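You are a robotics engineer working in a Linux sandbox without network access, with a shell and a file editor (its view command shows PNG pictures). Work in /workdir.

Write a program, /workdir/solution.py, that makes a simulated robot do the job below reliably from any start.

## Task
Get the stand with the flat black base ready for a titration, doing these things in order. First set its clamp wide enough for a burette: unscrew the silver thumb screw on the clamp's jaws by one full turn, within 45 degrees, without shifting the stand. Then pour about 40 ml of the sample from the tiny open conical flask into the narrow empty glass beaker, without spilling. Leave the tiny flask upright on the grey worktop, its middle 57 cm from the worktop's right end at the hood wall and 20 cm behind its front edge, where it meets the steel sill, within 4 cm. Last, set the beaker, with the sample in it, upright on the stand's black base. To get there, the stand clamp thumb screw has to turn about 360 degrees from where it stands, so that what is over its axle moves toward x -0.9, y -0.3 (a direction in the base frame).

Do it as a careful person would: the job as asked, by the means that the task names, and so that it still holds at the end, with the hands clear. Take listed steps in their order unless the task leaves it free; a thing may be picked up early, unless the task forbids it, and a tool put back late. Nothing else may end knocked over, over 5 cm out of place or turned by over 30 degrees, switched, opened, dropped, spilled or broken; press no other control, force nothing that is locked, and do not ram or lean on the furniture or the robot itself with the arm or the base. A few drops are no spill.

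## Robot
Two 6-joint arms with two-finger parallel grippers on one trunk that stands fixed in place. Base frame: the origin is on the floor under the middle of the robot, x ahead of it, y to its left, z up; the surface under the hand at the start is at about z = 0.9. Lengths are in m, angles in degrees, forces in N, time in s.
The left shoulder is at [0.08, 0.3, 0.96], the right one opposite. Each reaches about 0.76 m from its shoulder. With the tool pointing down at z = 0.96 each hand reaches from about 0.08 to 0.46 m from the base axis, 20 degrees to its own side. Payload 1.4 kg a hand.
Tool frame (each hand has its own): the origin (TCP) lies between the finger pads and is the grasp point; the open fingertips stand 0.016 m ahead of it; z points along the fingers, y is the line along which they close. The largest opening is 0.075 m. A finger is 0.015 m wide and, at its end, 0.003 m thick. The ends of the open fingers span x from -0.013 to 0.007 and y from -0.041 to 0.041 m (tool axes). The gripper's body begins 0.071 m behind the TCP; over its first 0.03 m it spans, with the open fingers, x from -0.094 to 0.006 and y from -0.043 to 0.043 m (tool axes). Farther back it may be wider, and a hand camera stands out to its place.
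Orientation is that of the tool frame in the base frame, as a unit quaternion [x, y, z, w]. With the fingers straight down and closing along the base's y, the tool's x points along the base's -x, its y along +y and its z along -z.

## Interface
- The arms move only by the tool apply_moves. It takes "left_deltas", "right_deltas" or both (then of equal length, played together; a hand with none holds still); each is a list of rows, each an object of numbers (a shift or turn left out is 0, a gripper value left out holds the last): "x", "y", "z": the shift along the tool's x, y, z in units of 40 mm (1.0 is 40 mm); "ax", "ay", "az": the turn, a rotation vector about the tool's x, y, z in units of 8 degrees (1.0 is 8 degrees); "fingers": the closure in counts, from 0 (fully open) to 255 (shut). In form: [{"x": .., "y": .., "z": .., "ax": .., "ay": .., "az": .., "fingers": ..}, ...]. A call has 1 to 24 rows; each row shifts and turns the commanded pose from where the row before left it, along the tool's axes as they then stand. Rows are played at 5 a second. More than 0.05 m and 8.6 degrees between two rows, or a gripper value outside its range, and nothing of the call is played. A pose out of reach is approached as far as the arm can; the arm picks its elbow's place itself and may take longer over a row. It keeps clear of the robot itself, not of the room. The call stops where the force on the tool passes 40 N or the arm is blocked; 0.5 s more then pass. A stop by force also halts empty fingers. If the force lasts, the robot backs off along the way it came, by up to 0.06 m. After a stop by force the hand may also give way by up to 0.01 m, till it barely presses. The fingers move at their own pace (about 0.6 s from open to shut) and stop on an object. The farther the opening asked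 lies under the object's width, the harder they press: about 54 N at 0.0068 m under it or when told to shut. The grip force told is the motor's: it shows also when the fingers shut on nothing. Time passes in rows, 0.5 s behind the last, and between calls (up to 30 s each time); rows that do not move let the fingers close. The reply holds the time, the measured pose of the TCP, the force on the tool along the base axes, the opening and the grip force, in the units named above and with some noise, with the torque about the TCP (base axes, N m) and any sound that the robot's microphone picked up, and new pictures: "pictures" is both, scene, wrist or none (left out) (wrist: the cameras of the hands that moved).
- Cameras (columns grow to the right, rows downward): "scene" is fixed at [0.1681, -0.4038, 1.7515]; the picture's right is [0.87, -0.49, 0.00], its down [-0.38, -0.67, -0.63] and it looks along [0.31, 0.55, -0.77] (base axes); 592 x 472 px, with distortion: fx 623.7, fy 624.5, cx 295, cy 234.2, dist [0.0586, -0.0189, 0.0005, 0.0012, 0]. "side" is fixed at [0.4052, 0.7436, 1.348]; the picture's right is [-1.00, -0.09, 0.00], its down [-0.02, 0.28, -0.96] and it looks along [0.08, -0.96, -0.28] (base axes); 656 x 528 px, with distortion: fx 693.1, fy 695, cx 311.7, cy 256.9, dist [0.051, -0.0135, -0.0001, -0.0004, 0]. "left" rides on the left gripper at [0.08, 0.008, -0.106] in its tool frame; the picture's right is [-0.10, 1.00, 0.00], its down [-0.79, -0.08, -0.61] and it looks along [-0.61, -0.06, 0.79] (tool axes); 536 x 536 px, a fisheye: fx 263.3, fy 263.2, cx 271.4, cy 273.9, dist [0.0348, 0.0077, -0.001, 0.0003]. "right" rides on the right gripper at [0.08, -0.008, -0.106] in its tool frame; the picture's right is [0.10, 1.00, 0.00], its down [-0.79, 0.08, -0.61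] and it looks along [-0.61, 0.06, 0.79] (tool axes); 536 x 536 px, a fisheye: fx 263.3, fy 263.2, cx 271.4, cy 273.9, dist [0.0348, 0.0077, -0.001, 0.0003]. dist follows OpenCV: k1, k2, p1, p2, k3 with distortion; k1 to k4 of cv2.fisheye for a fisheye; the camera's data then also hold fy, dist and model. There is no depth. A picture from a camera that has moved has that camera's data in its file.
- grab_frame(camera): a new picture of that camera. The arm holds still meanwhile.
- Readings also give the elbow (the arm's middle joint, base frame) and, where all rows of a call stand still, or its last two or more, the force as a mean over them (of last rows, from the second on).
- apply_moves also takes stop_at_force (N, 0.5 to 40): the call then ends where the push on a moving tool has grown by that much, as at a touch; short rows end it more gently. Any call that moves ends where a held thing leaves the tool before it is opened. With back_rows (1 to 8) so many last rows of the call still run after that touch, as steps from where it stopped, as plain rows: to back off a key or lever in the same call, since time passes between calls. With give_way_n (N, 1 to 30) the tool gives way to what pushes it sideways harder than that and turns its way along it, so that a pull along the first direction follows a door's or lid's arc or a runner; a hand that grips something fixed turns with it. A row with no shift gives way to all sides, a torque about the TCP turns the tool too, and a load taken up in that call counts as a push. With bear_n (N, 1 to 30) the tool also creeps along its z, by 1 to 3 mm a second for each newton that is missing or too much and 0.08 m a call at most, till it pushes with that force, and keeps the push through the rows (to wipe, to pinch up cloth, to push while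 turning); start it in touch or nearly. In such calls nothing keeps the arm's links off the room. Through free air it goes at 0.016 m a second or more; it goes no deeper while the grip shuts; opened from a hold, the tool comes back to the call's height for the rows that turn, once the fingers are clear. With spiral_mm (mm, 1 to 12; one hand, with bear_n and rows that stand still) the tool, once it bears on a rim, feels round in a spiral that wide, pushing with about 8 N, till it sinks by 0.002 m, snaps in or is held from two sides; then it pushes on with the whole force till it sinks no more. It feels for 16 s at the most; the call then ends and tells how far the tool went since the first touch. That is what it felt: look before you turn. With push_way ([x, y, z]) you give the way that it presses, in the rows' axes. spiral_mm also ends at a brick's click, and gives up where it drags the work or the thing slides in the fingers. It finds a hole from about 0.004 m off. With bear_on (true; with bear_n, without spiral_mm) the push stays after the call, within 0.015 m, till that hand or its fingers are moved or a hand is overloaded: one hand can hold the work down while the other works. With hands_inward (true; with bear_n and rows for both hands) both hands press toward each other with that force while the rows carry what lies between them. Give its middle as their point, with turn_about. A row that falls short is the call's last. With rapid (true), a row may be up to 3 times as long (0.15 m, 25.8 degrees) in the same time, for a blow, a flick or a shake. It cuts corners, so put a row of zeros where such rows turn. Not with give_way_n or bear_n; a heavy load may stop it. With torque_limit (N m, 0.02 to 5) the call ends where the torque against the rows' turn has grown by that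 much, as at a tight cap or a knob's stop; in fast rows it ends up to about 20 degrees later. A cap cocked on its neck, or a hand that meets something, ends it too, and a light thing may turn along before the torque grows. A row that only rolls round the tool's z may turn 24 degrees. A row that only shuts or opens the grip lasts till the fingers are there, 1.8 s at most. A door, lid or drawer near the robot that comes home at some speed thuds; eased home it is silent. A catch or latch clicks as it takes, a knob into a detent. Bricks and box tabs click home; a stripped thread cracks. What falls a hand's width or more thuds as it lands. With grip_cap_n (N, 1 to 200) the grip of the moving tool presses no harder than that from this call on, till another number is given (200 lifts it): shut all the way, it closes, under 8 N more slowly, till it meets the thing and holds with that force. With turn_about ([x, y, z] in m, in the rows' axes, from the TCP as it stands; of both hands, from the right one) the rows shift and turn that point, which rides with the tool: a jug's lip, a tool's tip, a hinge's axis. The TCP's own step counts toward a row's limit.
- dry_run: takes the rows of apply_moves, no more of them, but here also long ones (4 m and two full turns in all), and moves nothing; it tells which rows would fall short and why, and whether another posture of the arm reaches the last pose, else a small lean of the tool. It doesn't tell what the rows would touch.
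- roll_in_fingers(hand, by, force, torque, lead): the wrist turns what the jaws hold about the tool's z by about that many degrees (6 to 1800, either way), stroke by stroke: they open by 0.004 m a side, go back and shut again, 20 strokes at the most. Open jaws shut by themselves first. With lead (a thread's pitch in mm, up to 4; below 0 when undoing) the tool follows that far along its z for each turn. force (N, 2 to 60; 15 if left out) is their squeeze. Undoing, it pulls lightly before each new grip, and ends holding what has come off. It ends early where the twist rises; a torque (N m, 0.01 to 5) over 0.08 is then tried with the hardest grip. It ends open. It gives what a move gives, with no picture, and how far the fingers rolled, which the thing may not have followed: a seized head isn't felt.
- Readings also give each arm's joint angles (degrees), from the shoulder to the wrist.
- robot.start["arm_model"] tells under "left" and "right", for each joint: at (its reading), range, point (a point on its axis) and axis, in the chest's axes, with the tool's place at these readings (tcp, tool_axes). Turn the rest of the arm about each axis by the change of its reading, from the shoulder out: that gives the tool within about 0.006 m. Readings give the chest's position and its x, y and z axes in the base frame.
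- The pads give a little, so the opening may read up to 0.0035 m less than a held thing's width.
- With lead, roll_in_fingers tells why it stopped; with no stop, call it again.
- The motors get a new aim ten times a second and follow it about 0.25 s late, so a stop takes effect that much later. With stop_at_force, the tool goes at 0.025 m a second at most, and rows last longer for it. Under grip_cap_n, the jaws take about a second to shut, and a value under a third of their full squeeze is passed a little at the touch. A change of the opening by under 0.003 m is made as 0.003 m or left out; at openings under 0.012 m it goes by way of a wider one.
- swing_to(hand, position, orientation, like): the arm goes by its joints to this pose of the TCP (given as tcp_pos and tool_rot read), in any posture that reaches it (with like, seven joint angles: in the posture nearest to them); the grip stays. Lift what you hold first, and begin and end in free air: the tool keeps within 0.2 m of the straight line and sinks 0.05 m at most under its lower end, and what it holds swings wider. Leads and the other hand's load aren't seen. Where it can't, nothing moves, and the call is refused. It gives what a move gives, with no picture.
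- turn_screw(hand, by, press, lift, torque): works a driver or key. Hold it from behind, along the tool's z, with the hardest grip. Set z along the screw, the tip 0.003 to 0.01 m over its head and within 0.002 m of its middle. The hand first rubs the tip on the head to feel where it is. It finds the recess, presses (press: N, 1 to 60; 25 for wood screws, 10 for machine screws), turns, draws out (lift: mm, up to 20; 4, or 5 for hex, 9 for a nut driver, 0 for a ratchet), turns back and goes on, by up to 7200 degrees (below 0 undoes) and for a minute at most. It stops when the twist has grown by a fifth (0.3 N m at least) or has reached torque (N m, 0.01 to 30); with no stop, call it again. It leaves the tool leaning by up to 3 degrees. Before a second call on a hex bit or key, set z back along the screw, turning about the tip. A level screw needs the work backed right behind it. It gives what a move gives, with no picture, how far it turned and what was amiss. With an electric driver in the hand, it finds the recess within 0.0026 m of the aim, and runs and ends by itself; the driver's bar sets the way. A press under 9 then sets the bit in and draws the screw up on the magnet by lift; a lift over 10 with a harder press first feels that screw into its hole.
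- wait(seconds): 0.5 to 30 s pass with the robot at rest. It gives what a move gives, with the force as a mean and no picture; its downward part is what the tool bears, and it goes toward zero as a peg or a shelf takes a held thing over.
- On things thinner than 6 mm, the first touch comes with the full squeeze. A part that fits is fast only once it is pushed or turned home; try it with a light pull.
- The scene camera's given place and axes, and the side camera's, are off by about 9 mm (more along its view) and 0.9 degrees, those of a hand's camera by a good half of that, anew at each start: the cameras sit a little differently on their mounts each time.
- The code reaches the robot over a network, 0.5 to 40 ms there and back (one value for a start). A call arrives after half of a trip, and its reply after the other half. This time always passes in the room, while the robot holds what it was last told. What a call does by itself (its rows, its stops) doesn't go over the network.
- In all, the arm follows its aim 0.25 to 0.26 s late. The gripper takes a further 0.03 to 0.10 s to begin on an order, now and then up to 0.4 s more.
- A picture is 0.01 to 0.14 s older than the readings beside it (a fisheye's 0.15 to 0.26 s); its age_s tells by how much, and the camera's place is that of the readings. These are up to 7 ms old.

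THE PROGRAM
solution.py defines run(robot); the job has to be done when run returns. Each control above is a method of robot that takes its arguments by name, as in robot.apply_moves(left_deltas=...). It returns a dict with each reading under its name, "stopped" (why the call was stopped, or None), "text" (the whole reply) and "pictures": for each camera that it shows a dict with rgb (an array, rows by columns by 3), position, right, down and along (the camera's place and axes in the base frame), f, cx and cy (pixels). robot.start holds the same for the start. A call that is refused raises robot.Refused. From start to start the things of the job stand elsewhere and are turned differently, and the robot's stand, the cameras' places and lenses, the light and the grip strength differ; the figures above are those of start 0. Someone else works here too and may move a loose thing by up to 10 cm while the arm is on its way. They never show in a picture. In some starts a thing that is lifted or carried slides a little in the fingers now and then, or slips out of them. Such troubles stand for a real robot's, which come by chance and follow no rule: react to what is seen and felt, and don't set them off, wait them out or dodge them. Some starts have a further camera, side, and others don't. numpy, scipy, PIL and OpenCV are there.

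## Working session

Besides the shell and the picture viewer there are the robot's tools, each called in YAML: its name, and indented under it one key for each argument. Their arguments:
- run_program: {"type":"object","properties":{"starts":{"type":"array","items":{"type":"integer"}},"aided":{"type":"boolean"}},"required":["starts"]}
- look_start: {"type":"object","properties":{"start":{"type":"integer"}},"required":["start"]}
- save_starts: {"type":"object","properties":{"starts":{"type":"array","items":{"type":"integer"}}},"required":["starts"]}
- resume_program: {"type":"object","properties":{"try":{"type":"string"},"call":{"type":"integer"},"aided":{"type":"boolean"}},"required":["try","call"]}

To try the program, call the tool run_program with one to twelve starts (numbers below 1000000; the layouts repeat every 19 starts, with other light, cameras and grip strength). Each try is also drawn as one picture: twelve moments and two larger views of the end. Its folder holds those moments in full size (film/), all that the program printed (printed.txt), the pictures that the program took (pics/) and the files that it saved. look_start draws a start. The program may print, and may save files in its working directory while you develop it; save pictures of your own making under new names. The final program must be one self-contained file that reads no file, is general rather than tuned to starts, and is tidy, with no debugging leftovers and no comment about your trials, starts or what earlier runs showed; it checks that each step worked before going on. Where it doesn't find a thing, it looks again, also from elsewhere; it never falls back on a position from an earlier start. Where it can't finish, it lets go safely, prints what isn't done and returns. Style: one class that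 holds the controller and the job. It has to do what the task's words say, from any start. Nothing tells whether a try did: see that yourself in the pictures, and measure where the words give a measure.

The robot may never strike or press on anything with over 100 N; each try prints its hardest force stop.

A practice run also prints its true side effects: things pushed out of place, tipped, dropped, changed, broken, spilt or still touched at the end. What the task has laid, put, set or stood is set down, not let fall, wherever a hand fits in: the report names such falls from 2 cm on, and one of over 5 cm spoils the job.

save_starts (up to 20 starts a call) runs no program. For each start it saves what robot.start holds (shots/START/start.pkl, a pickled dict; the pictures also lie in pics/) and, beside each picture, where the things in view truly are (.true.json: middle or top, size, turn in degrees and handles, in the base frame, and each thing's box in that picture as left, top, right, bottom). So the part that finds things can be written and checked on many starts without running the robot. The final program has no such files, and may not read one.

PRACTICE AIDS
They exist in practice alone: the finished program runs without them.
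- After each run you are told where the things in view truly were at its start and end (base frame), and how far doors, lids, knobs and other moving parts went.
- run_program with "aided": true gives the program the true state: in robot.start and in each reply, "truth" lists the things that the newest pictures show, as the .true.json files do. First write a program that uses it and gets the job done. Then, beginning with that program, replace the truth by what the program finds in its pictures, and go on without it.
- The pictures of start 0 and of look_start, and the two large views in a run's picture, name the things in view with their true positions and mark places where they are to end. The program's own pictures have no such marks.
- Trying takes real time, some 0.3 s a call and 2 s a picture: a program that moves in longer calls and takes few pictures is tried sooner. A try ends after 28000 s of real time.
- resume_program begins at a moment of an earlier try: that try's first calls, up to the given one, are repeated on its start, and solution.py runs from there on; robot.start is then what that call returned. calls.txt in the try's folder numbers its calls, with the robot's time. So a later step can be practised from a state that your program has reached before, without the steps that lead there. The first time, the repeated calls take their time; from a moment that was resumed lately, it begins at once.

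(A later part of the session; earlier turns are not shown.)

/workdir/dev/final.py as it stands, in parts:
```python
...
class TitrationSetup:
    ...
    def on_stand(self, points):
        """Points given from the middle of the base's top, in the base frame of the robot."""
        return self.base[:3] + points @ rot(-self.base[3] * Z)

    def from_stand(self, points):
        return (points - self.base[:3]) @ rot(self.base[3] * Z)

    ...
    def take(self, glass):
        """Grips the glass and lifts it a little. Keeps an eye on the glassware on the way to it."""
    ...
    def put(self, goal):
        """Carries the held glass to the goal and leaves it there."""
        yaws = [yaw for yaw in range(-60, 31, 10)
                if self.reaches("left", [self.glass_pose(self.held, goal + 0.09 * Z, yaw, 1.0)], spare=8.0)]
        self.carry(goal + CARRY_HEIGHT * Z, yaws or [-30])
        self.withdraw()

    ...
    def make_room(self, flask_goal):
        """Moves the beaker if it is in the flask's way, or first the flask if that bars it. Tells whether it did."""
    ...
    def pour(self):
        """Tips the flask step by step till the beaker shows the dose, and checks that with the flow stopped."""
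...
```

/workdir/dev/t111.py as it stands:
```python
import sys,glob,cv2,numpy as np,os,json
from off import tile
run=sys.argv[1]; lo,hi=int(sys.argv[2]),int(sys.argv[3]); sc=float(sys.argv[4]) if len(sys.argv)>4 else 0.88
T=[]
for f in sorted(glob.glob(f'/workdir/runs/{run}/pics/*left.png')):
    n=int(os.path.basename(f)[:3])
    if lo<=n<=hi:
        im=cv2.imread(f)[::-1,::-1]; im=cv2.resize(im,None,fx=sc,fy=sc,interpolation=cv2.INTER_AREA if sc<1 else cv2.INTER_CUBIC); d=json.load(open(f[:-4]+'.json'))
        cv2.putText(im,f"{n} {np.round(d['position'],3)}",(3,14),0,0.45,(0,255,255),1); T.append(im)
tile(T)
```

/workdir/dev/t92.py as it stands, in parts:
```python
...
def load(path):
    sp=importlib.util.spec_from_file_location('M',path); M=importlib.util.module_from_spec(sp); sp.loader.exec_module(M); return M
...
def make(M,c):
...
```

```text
truly, at the start (base frame, m): stand clamp thumb screw middle [0.557, -0.092, 1.11], turned to 0.0 degrees (shut 0.0, open 720.0); tiny conical flask middle [0.46, 0.15, 0.953], turned -90.0 degrees; narrow beaker middle [0.447, 0.059, 0.941], turned -32.0 degrees; hood worktop middle [0.725, 0.905, 0.885], turned -90.0 degrees; retort stand base top [0.517, -0.087, 0.919], turned -90.0 degrees; heat knob middle [0.429, 0.335, 0.966], turned to 0.0 degrees (shut 0.0, open 270.0); spare hose middle [0.427, -0.26, 0.892]; pliers middle [0.471, -0.341, 0.907], turned 173.0 degrees; stir knob middle [0.429, 0.24, 0.966], turned to 90.0 degrees (shut 0.0, open 270.0); pliers handle middle [0.457, -0.368, 0.907], turned to -0.0 degrees (shut 0.0, open 24.0); funnel adaptor middle [0.58, -0.329, 1.059], turned -90.0 degrees; filter flask middle [0.58, -0.321, 0.975], turned -90.0 degrees; funnel clamp middle [0.58, -0.366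, 1.09], turned -90.0 degrees; white wipe middle [0.492, -0.436, 0.901], its own corners [[0.436, -0.409, 0.901], [0.439, -0.409, 0.902], [0.548, -0.412, 0.902], [0.545, -0.412, 0.901]], 55% lying open; filter funnel middle [0.58, -0.322, 1.167], turned -62.0 degrees; hotplate stirrer middle [0.513, 0.288, 1.15], turned -90.0 degrees
truly, at the end (base frame, m): stand clamp thumb screw middle [0.557, -0.092, 1.11], turned to 354.1 degrees (shut 0.0, open 720.0); tiny conical flask middle [0.609, 0.107, 0.953], turned -90.0 degrees; narrow beaker middle [0.504, -0.082, 0.961], turned -33.0 degrees; hood worktop middle [0.725, 0.905, 0.885], turned -90.0 degrees; retort stand base top [0.517, -0.087, 0.919], turned -90.0 degrees; cold water valve middle [0.28, -0.501, 1.135], turned to 180.0 degrees (shut 0.0, open 180.0); air valve middle [0.28, -0.501, 1.209], turned to -0.0 degrees (shut 0.0, open 180.0); heat knob middle [0.429, 0.335, 0.966], turned to 0.0 degrees (shut 0.0, open 270.0); stir knob middle [0.429, 0.24, 0.966], turned to 90.0 degrees (shut 0.0, open 270.0); nitrogen valve middle [0.28, -0.501, 1.279], turned to -0.0 degrees (shut 0.0, open 180.0); pump plug middle [0.291, -0.505, 0.985], turned -117.0 degrees; large flask middle [0.548, 0.29, 1.101], turned -104.0 degrees; spare hose middle [0.427, -0.26, 0.892]; thermometer middle [0.548, 0.286, 1.166], turned -135.0 degrees; pliers middle [0.471, -0.341, 0.907], turned 173.0 degrees; pliers handle middle [0.457, -0.368, 0.907], turned to -0.0 degrees (shut 0.0, open 24.0)
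truly, parts that move: stand clamp thumb screw turns from 0 (shut) to 720 (open) degrees: 0 at the start, 0 to 354.1 on the way, 354.1 at the end; heat knob turns from 0 (shut) to 270 (open) degrees: 0 at the start, 0 to 0 on the way, 0 at the end; stir knob turns from 0 (shut) to 270 (open) degrees: 90 at the start, 90 to 90 on the way, 90 at the end; pliers handle turns from 0 (shut) to 24 (open) degrees: -0 at the start, -0 to -0 on the way, -0 at the end; air valve turns from 0 (shut) to 180 (open) degrees: -0 at the start, -0 to -0 on the way, -0 at the end; cold water valve turns from 0 (shut) to 180 (open) degrees: 180 at the start, 180 to 180 on the way, 180 at the end; stand clamp jaw turns from 0 (shut) to 55 (open) degrees: 0.1 at the start, 0.1 to 0.1 on the way, 0.1 at the end; hotplate power switch turns from -11 (shut) to 11 (open) degrees: 11 at the start, 11 to 11 on the way, 11 at the end
Done; the beaker shows about 38 ml.

start 305: the program ran to its end; ended at 624 s after 377 calls; force stops 0; side effects: none; picture: runs/043_start305/film.png
truly, at the start (base frame, m): stand clamp thumb screw middle [0.607, -0.142, 1.11], turned to 0.0 degrees (shut 0.0, open 720.0); tiny conical flask middle [0.51, 0.1, 0.953], turned -90.0 degrees; narrow beaker middle [0.49, 0.012, 0.941], turned 2.0 degrees; hood worktop middle [0.775, 0.855, 0.885], turned -90.0 degrees; retort stand base top [0.567, -0.137, 0.919], turned -90.0 degrees; spare hose middle [0.477, -0.31, 0.892]; heat knob middle [0.479, 0.285, 0.966], turned to 0.0 degrees (shut 0.0, open 270.0); stir knob middle [0.479, 0.19, 0.966], turned to 90.0 degrees (shut 0.0, open 270.0); pliers middle [0.521, -0.391, 0.907], turned 173.0 degrees; pliers handle middle [0.507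, -0.418, 0.907], turned to -0.0 degrees (shut 0.0, open 24.0); hotplate stirrer middle [0.563, 0.238, 1.15], turned -90.0 degrees; white wipe middle [0.542, -0.486, 0.901], its own corners [[0.486, -0.459, 0.901], [0.489, -0.459, 0.902], [0.598, -0.462, 0.902], [0.595, -0.462, 0.901]], 55% lying open; filter flask middle [0.63, -0.371, 0.975], turned -90.0 degrees; retort stand middle [0.579, -0.115, 1.21], turned -90.0 degrees; large flask middle [0.598, 0.24, 1.101], turned -104.0 degrees; cold water valve middle [0.33, -0.551, 1.135], turned to 180.0 degrees (shut 0.0, open 180.0)
truly, at the end (base frame, m): stand clamp thumb screw middle [0.607, -0.142, 1.11], turned to 353.6 degrees (shut 0.0, open 720.0); tiny conical flask middle [0.658, 0.049, 0.953], turned -85.0 degrees; narrow beaker middle [0.555, -0.133, 0.961], turned 2.0 degrees; hood worktop middle [0.775, 0.855, 0.885], turned -90.0 degrees; retort stand base top [0.567, -0.137, 0.919], turned -90.0 degrees; cold water valve middle [0.33, -0.551, 1.135], turned to 180.0 degrees (shut 0.0, open 180.0); heat knob middle [0.479, 0.285, 0.966], turned to 0.0 degrees (shut 0.0, open 270.0); air valve middle [0.33, -0.551, 1.209], turned to -0.0 degrees (shut 0.0, open 180.0); stir knob middle [0.479, 0.19, 0.966], turned to 90.0 degrees (shut 0.0, open 270.0); nitrogen valve middle [0.33, -0.551, 1.279], turned to -0.0 degrees (shut 0.0, open 180.0); pump plug middle [0.341, -0.555, 0.985], turned -117.0 degrees; spare hose middle [0.477, -0.31, 0.892]; pliers middle [0.521, -0.391, 0.907], turned 173.0 degrees; pliers handle middle [0.507, -0.418, 0.907], turned to -0.0 degrees (shut 0.0, open 24.0); large flask middle [0.598, 0.24, 1.101], turned -104.0 degrees; thermometer middle [0.598, 0.236, 1.166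], turned -135.0 degrees
truly, parts that move: stand clamp thumb screw turns from 0 (shut) to 720 (open) degrees: 0 at the start, 0 to 353.6 on the way, 353.6 at the end; heat knob turns from 0 (shut) to 270 (open) degrees: 0 at the start, 0 to 0 on the way, 0 at the end; stir knob turns from 0 (shut) to 270 (open) degrees: 90 at the start, 90 to 90 on the way, 90 at the end; pliers handle turns from 0 (shut) to 24 (open) degrees: -0 at the start, -0 to -0 on the way, -0 at the end; cold water valve turns from 0 (shut) to 180 (open) degrees: 180 at the start, 180 to 180 on the way, 180 at the end; air valve turns from 0 (shut) to 180 (open) degrees: -0 at the start, -0 to -0 on the way, -0 at the end; nitrogen valve turns from 0 (shut) to 180 (open) degrees: -0 at the start, -0 to -0 on the way, -0 at the end; stand clamp jaw turns from 0 (shut) to 55 (open) degrees: 0.1 at the start, 0.1 to 0.1 on the way, 0.1 at the end
Done; the beaker shows about 39 ml.

start 306: the program ran to its end; ended at 652 s after 405 calls; force stops 0; side effects: none; picture: runs/043_start306/film.png
truly, at the start (base frame, m): stand clamp thumb screw middle [0.607, -0.042, 1.11], turned to 0.0 degrees (shut 0.0, open 720.0); tiny conical flask middle [0.514, 0.205, 0.953], turned 108.0 degrees; narrow beaker middle [0.478, 0.106, 0.941], turned -178.0 degrees; hood worktop middle [0.775, 0.955, 0.885], turned -90.0 degrees; retort stand base top [0.567, -0.037, 0.919], turned -90.0 degrees; pump plug middle [0.341, -0.455, 0.985], turned -117.0 degrees; stir knob middle [0.479, 0.29, 0.966], turned to 90.0 degrees (shut 0.0, open 270.0); spare hose middle [0.477, -0.21, 0.892]; pliers handle middle [0.507, -0.318, 0.907], turned to -0.0 degrees (shut 0.0, open 24.0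); pliers middle [0.521, -0.291, 0.907], turned 173.0 degrees; heat knob middle [0.479, 0.385, 0.966], turned to 0.0 degrees (shut 0.0, open 270.0); white wipe middle [0.542, -0.386, 0.901], its own corners [[0.486, -0.359, 0.901], [0.489, -0.359, 0.902], [0.598, -0.362, 0.902], [0.595, -0.362, 0.901]], 55% lying open; hotplate stirrer middle [0.563, 0.338, 1.15], turned -90.0 degrees; cold water valve middle [0.33, -0.451, 1.135], turned to 180.0 degrees (shut 0.0, open 180.0); vacuum hose middle [0.366, -0.531, 0.707]; filter flask middle [0.63, -0.271, 0.975], turned -90.0 degrees
truly, at the end (base frame, m): stand clamp thumb screw middle [0.607, -0.042, 1.11], turned to 354.2 degrees (shut 0.0, open 720.0); tiny conical flask middle [0.651, 0.163, 0.953], turned 118.0 degrees; narrow beaker middle [0.555, -0.026, 0.961], turned -178.0 degrees; hood worktop middle [0.775, 0.955, 0.885], turned -90.0 degrees; retort stand base top [0.567, -0.037, 0.919], turned -90.0 degrees; cold water valve middle [0.33, -0.451, 1.135], turned to 180.0 degrees (shut 0.0, open 180.0); air valve middle [0.33, -0.451, 1.209], turned to -0.0 degrees (shut 0.0, open 180.0); pump plug middle [0.341, -0.455, 0.985], turned -117.0 degrees; nitrogen valve middle [0.33, -0.451, 1.279], turned to -0.0 degrees (shut 0.0, open 180.0); stir knob middle [0.479, 0.29, 0.966], turned to 90.0 degrees (shut 0.0, open 270.0); heat knob middle [0.479, 0.385, 0.966], turned to 0.0 degrees (shut 0.0, open 270.0); spare hose middle [0.477, -0.21, 0.892]; pliers handle middle [0.507, -0.318, 0.907], turned to -0.0 degrees (shut 0.0, open 24.0); pliers middle [0.521, -0.291, 0.907], turned 173.0 degrees; second hood grey valve middle [0.346, -0.635, 1.108], turned to 0.0 degrees (shut 0.0, open 180.0);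 second hood black valve middle [0.346, -0.635, 1.186], turned to 0.0 degrees (shut 0.0, open 180.0)
truly, parts that move: stand clamp thumb screw turns from 0 (shut) to 720 (open) degrees: 0 at the start, 0 to 354.2 on the way, 354.2 at the end; stir knob turns from 0 (shut) to 270 (open) degrees: 90 at the start, 90 to 90 on the way, 90 at the end; pliers handle turns from 0 (shut) to 24 (open) degrees: -0 at the start, -0 to -0 on the way, -0 at the end; heat knob turns from 0 (shut) to 270 (open) degrees: 0 at the start, 0 to 0 on the way, 0 at the end; cold water valve turns from 0 (shut) to 180 (open) degrees: 180 at the start, 180 to 180 on the way, 180 at the end; air valve turns from 0 (shut) to 180 (open) degrees: -0 at the start, -0 to -0 on the way, -0 at the end; nitrogen valve turns from 0 (shut) to 180 (open) degrees: -0 at the start, -0 to -0 on the way, -0 at the end; stand clamp jaw turns from 0 (shut) to 55 (open) degrees: 0.1 at the start, 0.1 to 0.1 on the way, 0.1 at the end
Done; the beaker shows about 39 ml.

start 307: the program ran to its end; ended at 592 s after 369 calls; force stops 0; side effects: none; picture: runs/043_start307/film.png
truly, at the start (base frame, m): stand clamp thumb screw middle [0.557, -0.092, 1.11], turned to 0.0 degrees (shut 0.0, open 720.0); tiny conical flask middle [0.517, 0.15, 0.953], turned 113.0 degrees; narrow beaker middle [0.447, 0.055, 0.941], turned -4.0 degrees; hood worktop middle [0.725, 0.905, 0.885], turned -90.0 degrees; retort stand base top [0.517, -0.087, 0.919], turned -90.0 degrees; pliers middle [0.471, -0.341, 0.907], turned 173.0 degrees; spare hose middle [0.427, -0.26, 0.892]; pliers handle middle [0.457, -0.368, 0.907], turned to -0.0 degrees (shut 0.0, open 24.0); funnel adaptor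 middle [0.58, -0.329, 1.059], turned -90.0 degrees; filter flask middle [0.58, -0.321, 0.975], turned -90.0 degrees; funnel clamp middle [0.58, -0.366, 1.09], turned -90.0 degrees; white wipe middle [0.492, -0.436, 0.901], its own corners [[0.436, -0.409, 0.901], [0.439, -0.409, 0.902], [0.548, -0.412, 0.902], [0.545, -0.412, 0.901]], 55% lying open; filter funnel middle [0.58, -0.322, 1.167], turned -62.0 degrees; pump plug middle [0.291, -0.505, 0.985], turned -117.0 degrees; spout cap middle [0.615, -0.414, 1.032], turned -172.0 degrees; heat knob middle [0.429, 0.335, 0.966], turned to 0.0 degrees (shut 0.0, open 270.0)
truly, at the end (base frame, m): stand clamp thumb screw middle [0.557, -0.092, 1.11], turned to 358.0 degrees (shut 0.0, open 720.0); tiny conical flask middle [0.606, 0.106, 0.953], turned 113.0 degrees; narrow beaker middle [0.503, -0.081, 0.961], turned -4.0 degrees; hood worktop middle [0.725, 0.905, 0.885], turned -90.0 degrees; retort stand base top [0.517, -0.087, 0.919], turned -90.0 degrees; cold water valve middle [0.28, -0.501, 1.135], turned to 180.0 degrees (shut 0.0, open 180.0); air valve middle [0.28, -0.501, 1.209], turned to -0.0 degrees (shut 0.0, open 180.0); heat knob middle [0.429, 0.335, 0.966], turned to 0.0 degrees (shut 0.0, open 270.0); stir knob middle [0.429, 0.24, 0.966], turned to 90.0 degrees (shut 0.0, open 270.0); nitrogen valve middle [0.28, -0.501, 1.279], turned to -0.0 degrees (shut 0.0, open 180.0); pump plug middle [0.291, -0.505, 0.985], turned -117.0 degrees; spare hose middle [0.427, -0.26, 0.892]; pliers middle [0.471, -0.341, 0.907], turned 173.0 degrees; large flask middle [0.548, 0.29, 1.101], turned -104.0 degrees; pliers handle middle [0.457, -0.368, 0.907], turned to -0.0 degrees (shut 0.0, open 24.0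); thermometer middle [0.548, 0.286, 1.166], turned -135.0 degrees
truly, parts that move: stand clamp thumb screw turns from 0 (shut) to 720 (open) degrees: 0 at the start, 0 to 358 on the way, 358 at the end; pliers handle turns from 0 (shut) to 24 (open) degrees: -0 at the start, -0 to -0 on the way, -0 at the end; heat knob turns from 0 (shut) to 270 (open) degrees: 0 at the start, 0 to 0 on the way, 0 at the end; cold water valve turns from 0 (shut) to 180 (open) degrees: 180 at the start, 180 to 180 on the way, 180 at the end; nitrogen valve turns from 0 (shut) to 180 (open) degrees: -0 at the start, -0 to -0 on the way, -0 at the end; stir knob turns from 0 (shut) to 270 (open) degrees: 90 at the start, 90 to 90 on the way, 90 at the end; air valve turns from 0 (shut) to 180 (open) degrees: -0 at the start, -0 to -0 on the way, -0 at the end; stand clamp jaw turns from 0 (shut) to 55 (open) degrees: 0.1 at the start, 0.1 to 0.1 on the way, 0.1 at the end
Done; the beaker shows about 37 ml.

start 308: the program ran to its end; ended at 607 s after 378 calls; force stops 0; side effects: none; picture: runs/043_start308/film.png
truly, at the start (base frame, m): stand clamp thumb screw middle [0.557, -0.192, 1.11], turned to 0.0 degrees (shut 0.0, open 720.0); tiny conical flask middle [0.481, 0.051, 0.953], turned -65.0 degrees; narrow beaker middle [0.474, -0.044, 0.941], turned -76.0 degrees; hood worktop middle [0.725, 0.805, 0.885], turned -90.0 degrees; retort stand base top [0.517, -0.187, 0.919], turned -90.0 degrees; heat knob middle [0.429, 0.235, 0.966], turned to 0.0 degrees (shut 0.0, open 270.0); pump plug middle [0.291, -0.605, 0.985], turned -117.0 degrees; cold water valve middle [0.28, -0.601, 1.135], turned to 180.0 degrees (shut 0.0, open 180.0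); stir knob middle [0.429, 0.14, 0.966], turned to 90.0 degrees (shut 0.0, open 270.0); air valve middle [0.28, -0.601, 1.209], turned to -0.0 degrees (shut 0.0, open 180.0); pliers handle middle [0.457, -0.468, 0.907], turned to -0.0 degrees (shut 0.0, open 24.0); spare hose middle [0.427, -0.36, 0.892]; hotplate stirrer middle [0.513, 0.188, 1.15], turned -90.0 degrees; pliers middle [0.471, -0.441, 0.907], turned 173.0 degrees; large flask middle [0.548, 0.19, 1.101], turned -104.0 degrees; nitrogen valve middle [0.28, -0.601, 1.279], turned to -0.0 degrees (shut 0.0, open 180.0)
truly, at the end (base frame, m): stand clamp thumb screw middle [0.557, -0.192, 1.11], turned to 356.6 degrees (shut 0.0, open 720.0); tiny conical flask middle [0.602, 0.004, 0.953], turned -60.0 degrees; narrow beaker middle [0.503, -0.185, 0.961], turned -75.0 degrees; hood worktop middle [0.725, 0.805, 0.885], turned -90.0 degrees; retort stand base top [0.517, -0.187, 0.919], turned -90.0 degrees; heat knob middle [0.429, 0.235, 0.966], turned to 0.0 degrees (shut 0.0, open 270.0); stir knob middle [0.429, 0.14, 0.966], turned to 90.0 degrees (shut 0.0, open 270.0); spare hose middle [0.427, -0.36, 0.892]; stand clamp jaw middle [0.527, -0.174, 1.109], turned to 0.1 degrees (shut 0.0, open 55.0); cold water valve middle [0.28, -0.601, 1.135], turned to 180.0 degrees (shut 0.0, open 180.0); air valve middle [0.28, -0.601, 1.209], turned to -0.0 degrees (shut 0.0, open 180.0); large flask middle [0.548, 0.19, 1.101], turned -104.0 degrees; thermometer middle [0.548, 0.186, 1.166], turned -135.0 degrees; pliers middle [0.471, -0.441, 0.907], turned 173.0 degrees; nitrogen valve middle [0.28, -0.601, 1.279], turned to -0.0 degrees (shut 0.0, open 180.0); pump plug middle [0.291, -0.605, 0.985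], turned -117.0 degrees
truly, parts that move: stand clamp thumb screw turns from 0 (shut) to 720 (open) degrees: 0 at the start, 0 to 356.6 on the way, 356.6 at the end; heat knob turns from 0 (shut) to 270 (open) degrees: 0 at the start, 0 to 0 on the way, 0 at the end; cold water valve turns from 0 (shut) to 180 (open) degrees: 180 at the start, 180 to 180 on the way, 180 at the end; stir knob turns from 0 (shut) to 270 (open) degrees: 90 at the start, 90 to 90 on the way, 90 at the end; air valve turns from 0 (shut) to 180 (open) degrees: -0 at the start, -0 to -0 on the way, -0 at the end; pliers handle turns from 0 (shut) to 24 (open) degrees: -0 at the start, -0 to -0 on the way, -0 at the end; nitrogen valve turns from 0 (shut) to 180 (open) degrees: -0 at the start, -0 to -0 on the way, -0 at the end; hotplate power switch turns from -11 (shut) to 11 (open) degrees: 11 at the start, 11 to 11 on the way, 11 at the end
Done; the beaker shows about 37 ml.

start 318: the program ran to its end; ended at 610 s after 377 calls; force stops 0; side effects: none; picture: runs/043_start318/film.png
truly, at the start (base frame, m): stand clamp thumb screw middle [0.557, -0.192, 1.11], turned to 0.0 degrees (shut 0.0, open 720.0); tiny conical flask middle [0.48, 0.057, 0.953], turned 92.0 degrees; narrow beaker middle [0.507, -0.033, 0.941], turned -87.0 degrees; hood worktop middle [0.725, 0.805, 0.885], turned -90.0 degrees; retort stand base top [0.517, -0.187, 0.919], turned -90.0 degrees; heat knob middle [0.429, 0.235, 0.966], turned to 0.0 degrees (shut 0.0, open 270.0); pump plug middle [0.291, -0.605, 0.985], turned -117.0 degrees; cold water valve middle [0.28, -0.601, 1.135], turned to 180.0 degrees (shut 0.0, open 180.0); stir knob middle [0.429, 0.14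, 0.966], turned to 90.0 degrees (shut 0.0, open 270.0); pliers handle middle [0.457, -0.468, 0.907], turned to -0.0 degrees (shut 0.0, open 24.0); spare hose middle [0.427, -0.36, 0.892]; pliers middle [0.471, -0.441, 0.907], turned 173.0 degrees; hotplate stirrer middle [0.513, 0.188, 1.15], turned -90.0 degrees; large flask middle [0.548, 0.19, 1.101], turned -104.0 degrees; white wipe middle [0.492, -0.536, 0.901], its own corners [[0.436, -0.509, 0.901], [0.439, -0.509, 0.902], [0.548, -0.512, 0.902], [0.545, -0.512, 0.901]], 55% lying open; thermometer middle [0.548, 0.186, 1.166], turned -135.0 degrees
truly, at the end (base frame, m): stand clamp thumb screw middle [0.557, -0.192, 1.11], turned to 358.3 degrees (shut 0.0, open 720.0); tiny conical flask middle [0.601, 0.009, 0.953], turned 96.0 degrees; narrow beaker middle [0.504, -0.179, 0.961], turned -97.0 degrees; hood worktop middle [0.725, 0.805, 0.885], turned -90.0 degrees; retort stand base top [0.517, -0.187, 0.919], turned -90.0 degrees; heat knob middle [0.429, 0.235, 0.966], turned to 0.0 degrees (shut 0.0, open 270.0); spare hose middle [0.427, -0.36, 0.892]; stand clamp jaw middle [0.527, -0.174, 1.109], turned to 0.1 degrees (shut 0.0, open 55.0); stir knob middle [0.429, 0.14, 0.966], turned to 90.0 degrees (shut 0.0, open 270.0); pliers middle [0.471, -0.441, 0.907], turned 173.0 degrees; large flask middle [0.548, 0.19, 1.101], turned -104.0 degrees; pliers handle middle [0.457, -0.468, 0.907], turned to -0.0 degrees (shut 0.0, open 24.0); thermometer middle [0.548, 0.186, 1.166], turned -135.0 degrees; pump plug middle [0.291, -0.605, 0.985], turned -117.0 degrees; filter funnel middle [0.58, -0.422, 1.167], turned -62.0 degrees; funnel adaptor middle [0.58, -0.429, 1.059], turned -90.0 degrees
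truly, parts that move: stand clamp thumb screw turns from 0 (shut) to 720 (open) degrees: 0 at the start, 0 to 358.3 on the way, 358.3 at the end; heat knob turns from 0 (shut) to 270 (open) degrees: 0 at the start, 0 to 0 on the way, 0 at the end; cold water valve turns from 0 (shut) to 180 (open) degrees: 180 at the start, 180 to 180 on the way, 180 at the end; stir knob turns from 0 (shut) to 270 (open) degrees: 90 at the start, 90 to 90 on the way, 90 at the end; pliers handle turns from 0 (shut) to 24 (open) degrees: -0 at the start, -0 to -0 on the way, -0 at the end; air valve turns from 0 (shut) to 180 (open) degrees: -0 at the start, -0 to -0 on the way, -0 at the end; stand clamp jaw turns from 0 (shut) to 55 (open) degrees: 0.1 at the start, 0.1 to 0.1 on the way, 0.1 at the end; hotplate power switch turns from -11 (shut) to 11 (open) degrees: 11 at the start, 11 to 11 on the way, 11 at the end
Done; the beaker shows about 38 ml.

start 328: the program ran to its end; ended at 674 s after 412 calls; force stops 0; side effects: none; picture: runs/043_start328/film.png
truly, at the start (base frame, m): stand clamp thumb screw middle [0.607, -0.042, 1.11], turned to 0.0 degrees (shut 0.0, open 720.0); tiny conical flask middle [0.51, 0.2, 0.953], turned -90.0 degrees; narrow beaker middle [0.498, 0.118, 0.941], turned 173.0 degrees; hood worktop middle [0.775, 0.955, 0.885], turned -90.0 degrees; retort stand base top [0.567, -0.037, 0.919], turned -90.0 degrees; stir knob middle [0.479, 0.29, 0.966], turned to 90.0 degrees (shut 0.0, open 270.0); spare hose middle [0.477, -0.21, 0.892]; pump plug middle [0.341, -0.455, 0.985], turned -117.0 degrees; pliers handle middle [0.507, -0.318, 0.907], turned to -0.0 degrees (shut 0.0, open 24.0); heat knob middle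 [0.479, 0.385, 0.966], turned to 0.0 degrees (shut 0.0, open 270.0); pliers middle [0.521, -0.291, 0.907], turned 173.0 degrees; white wipe middle [0.542, -0.386, 0.901], its own corners [[0.486, -0.359, 0.901], [0.489, -0.359, 0.902], [0.598, -0.362, 0.902], [0.595, -0.362, 0.901]], 55% lying open; hotplate stirrer middle [0.563, 0.338, 1.15], turned -90.0 degrees; cold water valve middle [0.33, -0.451, 1.135], turned to 180.0 degrees (shut 0.0, open 180.0); vacuum hose middle [0.366, -0.531, 0.706]; filter flask middle [0.63, -0.271, 0.975], turned -90.0 degrees
truly, at the end (base frame, m): stand clamp thumb screw middle [0.607, -0.042, 1.11], turned to 351.9 degrees (shut 0.0, open 720.0); tiny conical flask middle [0.66, 0.156, 0.953], turned -87.0 degrees; narrow beaker middle [0.55, -0.033, 0.961], turned 168.0 degrees; hood worktop middle [0.775, 0.955, 0.885], turned -90.0 degrees; retort stand base top [0.567, -0.037, 0.919], turned -90.0 degrees; cold water valve middle [0.33, -0.451, 1.135], turned to 180.0 degrees (shut 0.0, open 180.0); air valve middle [0.33, -0.451, 1.209], turned to -0.0 degrees (shut 0.0, open 180.0); pump plug middle [0.341, -0.455, 0.985], turned -117.0 degrees; nitrogen valve middle [0.33, -0.451, 1.279], turned to -0.0 degrees (shut 0.0, open 180.0); stir knob middle [0.479, 0.29, 0.966], turned to 90.0 degrees (shut 0.0, open 270.0); heat knob middle [0.479, 0.385, 0.966], turned to 0.0 degrees (shut 0.0, open 270.0); spare hose middle [0.477, -0.21, 0.892]; pliers handle middle [0.507, -0.318, 0.907], turned to -0.0 degrees (shut 0.0, open 24.0); second hood grey valve middle [0.346, -0.635, 1.108], turned to 0.0 degrees (shut 0.0, open 180.0); pliers middle [0.521, -0.291, 0.907], turned 173.0 degrees; second hood black valve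 middle [0.346, -0.635, 1.186], turned to 0.0 degrees (shut 0.0, open 180.0)
truly, parts that move: stand clamp thumb screw turns from 0 (shut) to 720 (open) degrees: 0 at the start, 0 to 351.9 on the way, 351.9 at the end; stir knob turns from 0 (shut) to 270 (open) degrees: 90 at the start, 90 to 90 on the way, 90 at the end; pliers handle turns from 0 (shut) to 24 (open) degrees: -0 at the start, -0 to -0 on the way, -0 at the end; heat knob turns from 0 (shut) to 270 (open) degrees: 0 at the start, 0 to 0 on the way, 0 at the end; cold water valve turns from 0 (shut) to 180 (open) degrees: 180 at the start, 180 to 180 on the way, 180 at the end; air valve turns from 0 (shut) to 180 (open) degrees: -0 at the start, -0 to -0 on the way, -0 at the end; nitrogen valve turns from 0 (shut) to 180 (open) degrees: -0 at the start, -0 to -0 on the way, -0 at the end; stand clamp jaw turns from 0 (shut) to 55 (open) degrees: 0.1 at the start, 0.1 to 0.1 on the way, 0.1 at the end
Done; the beaker shows about 35 ml.

start 329: the program ran to its end; ended at 727 s after 454 calls; force stops 0; side effects: none; picture: runs/043_start329/film.png
truly, at the start (base frame, m): stand clamp thumb screw middle [0.607, -0.142, 1.11], turned to 0.0 degrees (shut 0.0, open 720.0); tiny conical flask middle [0.578, 0.11, 0.953], turned -3.0 degrees; narrow beaker middle [0.491, 0.031, 0.941], turned -20.0 degrees; hood worktop middle [0.775, 0.855, 0.885], turned -90.0 degrees; retort stand base top [0.567, -0.137, 0.919], turned -90.0 degrees; spare hose middle [0.477, -0.312, 0.891]; heat knob middle [0.479, 0.285, 0.966], turned to 0.0 degrees (shut 0.0, open 270.0); stir knob middle [0.479, 0.19, 0.966], turned to 90.0 degrees (shut 0.0, open 270.0); pliers middle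 [0.521, -0.391, 0.907], turned 173.0 degrees; pliers handle middle [0.507, -0.418, 0.907], turned to -0.0 degrees (shut 0.0, open 24.0); hotplate stirrer middle [0.563, 0.238, 1.15], turned -90.0 degrees; pump plug middle [0.341, -0.555, 0.985], turned -117.0 degrees; white wipe middle [0.542, -0.486, 0.901], its own corners [[0.486, -0.459, 0.901], [0.489, -0.459, 0.902], [0.598, -0.462, 0.902], [0.595, -0.462, 0.901]], 55% lying open; filter flask middle [0.63, -0.371, 0.975], turned -90.0 degrees; retort stand middle [0.579, -0.115, 1.21], turned -90.0 degrees; large flask middle [0.598, 0.24, 1.101], turned -104.0 degrees
truly, at the end (base frame, m): stand clamp thumb screw middle [0.607, -0.142, 1.11], turned to 354.0 degrees (shut 0.0, open 720.0); tiny conical flask middle [0.658, 0.047, 0.953], turned -9.0 degrees; narrow beaker middle [0.552, -0.137, 0.961], turned -20.0 degrees; hood worktop middle [0.775, 0.855, 0.885], turned -90.0 degrees; retort stand base top [0.568, -0.137, 0.919], turned -90.0 degrees; cold water valve middle [0.33, -0.551, 1.135], turned to 180.0 degrees (shut 0.0, open 180.0); heat knob middle [0.479, 0.285, 0.966], turned to 0.0 degrees (shut 0.0, open 270.0); air valve middle [0.33, -0.551, 1.209], turned to -0.0 degrees (shut 0.0, open 180.0); stir knob middle [0.479, 0.19, 0.966], turned to 90.0 degrees (shut 0.0, open 270.0); nitrogen valve middle [0.33, -0.551, 1.279], turned to -0.0 degrees (shut 0.0, open 180.0); pump plug middle [0.341, -0.555, 0.985], turned -117.0 degrees; spare hose middle [0.477, -0.312, 0.891]; large flask middle [0.598, 0.24, 1.101], turned -104.0 degrees; pliers middle [0.521, -0.391, 0.907], turned 173.0 degrees; thermometer middle [0.598, 0.236, 1.166], turned -135.0 degrees; pliers handle middle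 [0.507, -0.418, 0.907], turned to -0.0 degrees (shut 0.0, open 24.0)
truly, parts that move: stand clamp thumb screw turns from 0 (shut) to 720 (open) degrees: 0 at the start, 0 to 354 on the way, 354 at the end; heat knob turns from 0 (shut) to 270 (open) degrees: 0 at the start, 0 to 0 on the way, 0 at the end; stir knob turns from 0 (shut) to 270 (open) degrees: 90 at the start, 90 to 90 on the way, 90 at the end; pliers handle turns from 0 (shut) to 24 (open) degrees: -0 at the start, -0 to -0 on the way, -0 at the end; cold water valve turns from 0 (shut) to 180 (open) degrees: 180 at the start, 180 to 180 on the way, 180 at the end; air valve turns from 0 (shut) to 180 (open) degrees: -0 at the start, -0 to -0 on the way, -0 at the end; nitrogen valve turns from 0 (shut) to 180 (open) degrees: -0 at the start, -0 to -0 on the way, -0 at the end; stand clamp jaw turns from 0 (shut) to 55 (open) degrees: 0.1 at the start, 0.1 to 0.1 on the way, 0.1 at the end
Done; the beaker shows about 38 ml.

start 357: the program ran to its end; ended at 665 s after 416 calls; force stops 0; side effects: none; picture: runs/043_start357/film.png
truly, at the start (base frame, m): stand clamp thumb screw middle [0.557, -0.092, 1.11], turned to 0.0 degrees (shut 0.0, open 720.0); tiny conical flask middle [0.531, 0.153, 0.953], turned 106.0 degrees; narrow beaker middle [0.433, 0.092, 0.941], turned 78.0 degrees; hood worktop middle [0.725, 0.905, 0.885], turned -90.0 degrees; retort stand base top [0.517, -0.087, 0.919], turned -90.0 degrees; heat knob middle [0.429, 0.335, 0.966], turned to 0.0 degrees (shut 0.0, open 270.0); pliers middle [0.471, -0.341, 0.907], turned 173.0 degrees; spare hose middle [0.427, -0.26, 0.892]; stir knob middle [0.429, 0.24, 0.966], turned to 90.0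 degrees (shut 0.0, open 270.0); pliers handle middle [0.457, -0.368, 0.907], turned to -0.0 degrees (shut 0.0, open 24.0); funnel adaptor middle [0.58, -0.329, 1.059], turned -90.0 degrees; filter flask middle [0.58, -0.321, 0.975], turned -90.0 degrees; funnel clamp middle [0.58, -0.366, 1.09], turned -90.0 degrees; white wipe middle [0.492, -0.436, 0.901], its own corners [[0.436, -0.409, 0.901], [0.439, -0.409, 0.902], [0.548, -0.412, 0.902], [0.545, -0.412, 0.901]], 55% lying open; filter funnel middle [0.58, -0.322, 1.167], turned -62.0 degrees; hotplate stirrer middle [0.513, 0.288, 1.15], turned -90.0 degrees
truly, at the end (base frame, m): stand clamp thumb screw middle [0.557, -0.092, 1.11], turned to 355.0 degrees (shut 0.0, open 720.0); tiny conical flask middle [0.606, 0.104, 0.953], turned 96.0 degrees; narrow beaker middle [0.506, -0.081, 0.961], turned 67.0 degrees; hood worktop middle [0.725, 0.905, 0.885], turned -90.0 degrees; retort stand base top [0.517, -0.087, 0.919], turned -90.0 degrees; cold water valve middle [0.28, -0.501, 1.135], turned to 180.0 degrees (shut 0.0, open 180.0); air valve middle [0.28, -0.501, 1.209], turned to -0.0 degrees (shut 0.0, open 180.0); heat knob middle [0.429, 0.335, 0.966], turned to 0.0 degrees (shut 0.0, open 270.0); stir knob middle [0.429, 0.24, 0.966], turned to 90.0 degrees (shut 0.0, open 270.0); nitrogen valve middle [0.28, -0.501, 1.279], turned to -0.0 degrees (shut 0.0, open 180.0); pump plug middle [0.291, -0.505, 0.985], turned -117.0 degrees; spare hose middle [0.427, -0.26, 0.892]; pliers middle [0.471, -0.341, 0.907], turned 173.0 degrees; pliers handle middle [0.457, -0.368, 0.907], turned to -0.0 degrees (shut 0.0, open 24.0); large flask middle [0.548, 0.29, 1.101], turned -104.0 degrees; thermometer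 middle [0.548, 0.286, 1.166], turned -135.0 degrees
truly, parts that move: stand clamp thumb screw turns from 0 (shut) to 720 (open) degrees: 0 at the start, 0 to 355 on the way, 355 at the end; heat knob turns from 0 (shut) to 270 (open) degrees: 0 at the start, 0 to 0 on the way, 0 at the end; stir knob turns from 0 (shut) to 270 (open) degrees: 90 at the start, 90 to 90 on the way, 90 at the end; pliers handle turns from 0 (shut) to 24 (open) degrees: -0 at the start, -0 to -0 on the way, -0 at the end; air valve turns from 0 (shut) to 180 (open) degrees: -0 at the start, -0 to -0 on the way, -0 at the end; cold water valve turns from 0 (shut) to 180 (open) degrees: 180 at the start, 180 to 180 on the way, 180 at the end; stand clamp jaw turns from 0 (shut) to 55 (open) degrees: 0.1 at the start, 0.1 to 0.1 on the way, 0.1 at the end; hotplate power switch turns from -11 (shut) to 11 (open) degrees: 11 at the start, 11 to 11 on the way, 11 at the end
Done; the beaker shows about 36 ml.
```

```bash
cd /workdir/dev; export OMP_NUM_THREADS=1; python3 dose3.py 043 2>/dev/null; ls ../runs/043_start301/pics | grep left.png | tr '\n' ' ' | sed 's/_left.png//g'
```

```text
301 told 37 end [43. 38. 35.] median 38.0
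302 told 38 end [63. 41. 45.] median 44.7
303 told 34 end [63. 39. 37.] median 39.0
304 told 38 end [38. 35. 41.] median 37.7
305 told 39 end [40. 39. 40.] median 40.0
306 told 39 end [39. 39. 37.] median 38.7
307 told 37 end [39. 35. 36.] median 35.7
308 told 37 end [38. 36. 37.] median 37.2
318 told 38 end [47. 38. 41.] median 41.0
328 told 35 end [60. 35. 38.] median 38.5
329 told 38 end [38. 37. 40.] median 38.2
357 told 36 end [33. 34. 35.] median 34.5
mean 38.6 sd 2.5 min 34.5 max 44.7
000 006 010 013 017 020 024 028 031 299 303 306 310 318 321 324 328 331 336 341 344 347 363 366 369 374 377 381 386 390 392 395 399 403 407 411 415 419 424 428 432 436 440 444 449 453 457 461 466 470 473 476 493 496 499 503 506 510 516 520 523 526 541 544 548 
```

View /workdir/pics/a.png

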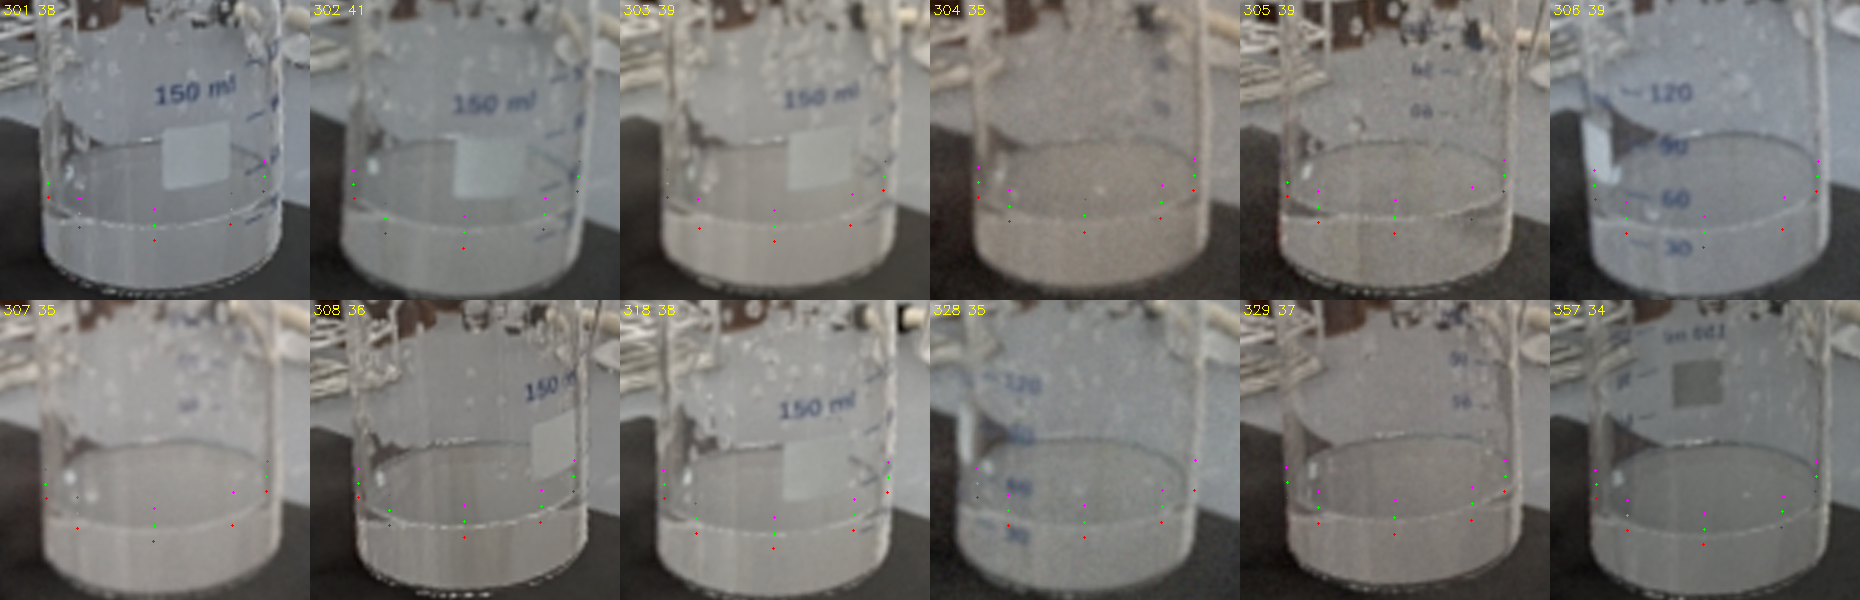

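```bash
cd /workdir/dev; python3 t111.py 043_start301 299 399 0.58
```

```text
(no output)
```

View /workdir/pics/a.png

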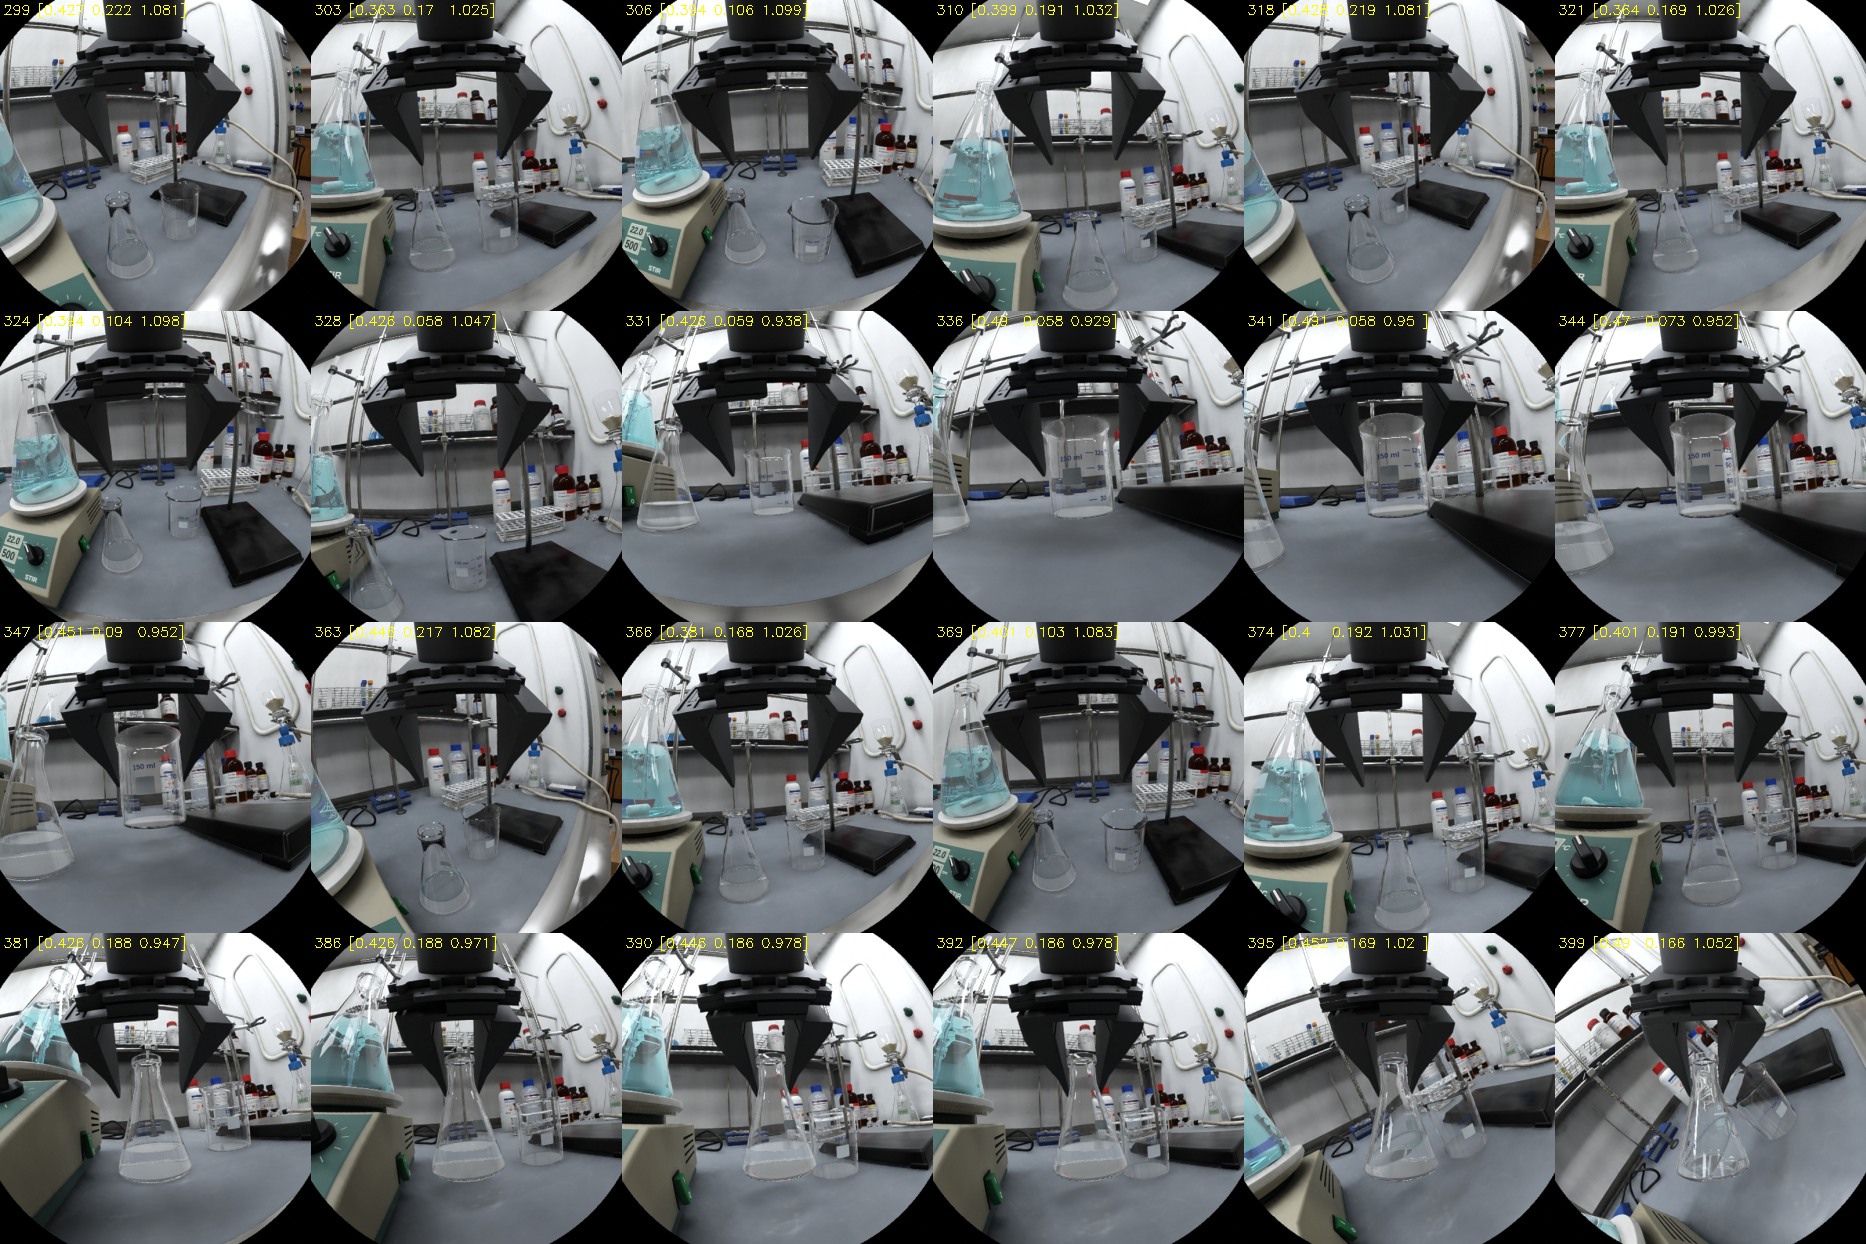

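```bash
cd /workdir/dev; export OMP_NUM_THREADS=1; cat > t115.py <<'E'
# plans with one of the glasses moved by up to 10 cm
import sys,glob,pickle,numpy as np,t92,traceback
M=t92.load(sys.argv[1]); rng=np.random.default_rng(int(sys.argv[2])); N=int(sys.argv[3])
for n in sys.argv[4:]:
    c=pickle.load(open(glob.glob(f'gc/*{n}.pkl')[0],'rb')); j=t92.make(M,c); k=0; g=j.corner+M.FLASK_FROM_CORNER
    while k<N:
        who,other=('beaker','flask') if k%3 else ('flask','beaker')
        a=rng.uniform(0,2*np.pi); b=c['feet'][who]+rng.uniform(0.05,0.1)*np.array([np.cos(a),np.sin(a),0]); P=j.from_stand(b)
        if np.linalg.norm(b-c['feet'][other])<0.08 or P[1]>0.276-0.045 or (P[1]<0.064+0.04 and abs(P[0])<0.13) or b[0]<j.corner[0]+0.03: continue
        k+=1; j.q=c['q']; j.feet=dict(c['feet'],**{who:b}); j.log=[]; j.true=1; j.held=j.reached_for=None; j.poured=j.tilt=0; st=[(j.from_stand(v)[:2]*1000).round() for v in j.feet.values()]
        try:
            for _ in range(5):
                if not j.make_room(g): break
                j.log.append('moved to %s %s'%tuple((j.from_stand(v)[:2]*1000).round() for v in j.feet.values()))
            j.take(M.FLASK); j.pour(); j.put(g); j.take(M.BEAKER); j.put(j.on_stand(M.BEAKER_ON_BASE)); r='ok'
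        except M.Trouble as t: r='BAD:'+'/'.join(f.name for f in traceback.extract_tb(t.__traceback__)[1:-1])
        print(r,n,who,'flask',st[0],'beaker',st[1],' '.join(j.log),flush=True)
E
timeout 570 python3 t115.py final.py 11 9 266 267 268 269 270 271 272 292 293 256 > p0.txt 2>&1 & timeout 570 python3 t115.py final.py 12 9 257 277 259 298 280 300 263 283 284 > p1.txt 2>&1; wait; cat p0.txt p1.txt | cut -d' ' -f1,3 | sort | uniq -c; cat p0.txt p1.txt | grep -v ^ok
```

```text
      1 BAD:pour/roomiest beaker
    113 ok beaker
     57 ok flask
BAD:pour/roomiest 280 beaker flask [-48. 223.] beaker [ 47. 174.]  18  21 moved to [-93. 221.] [ 47. 174.]  21
```

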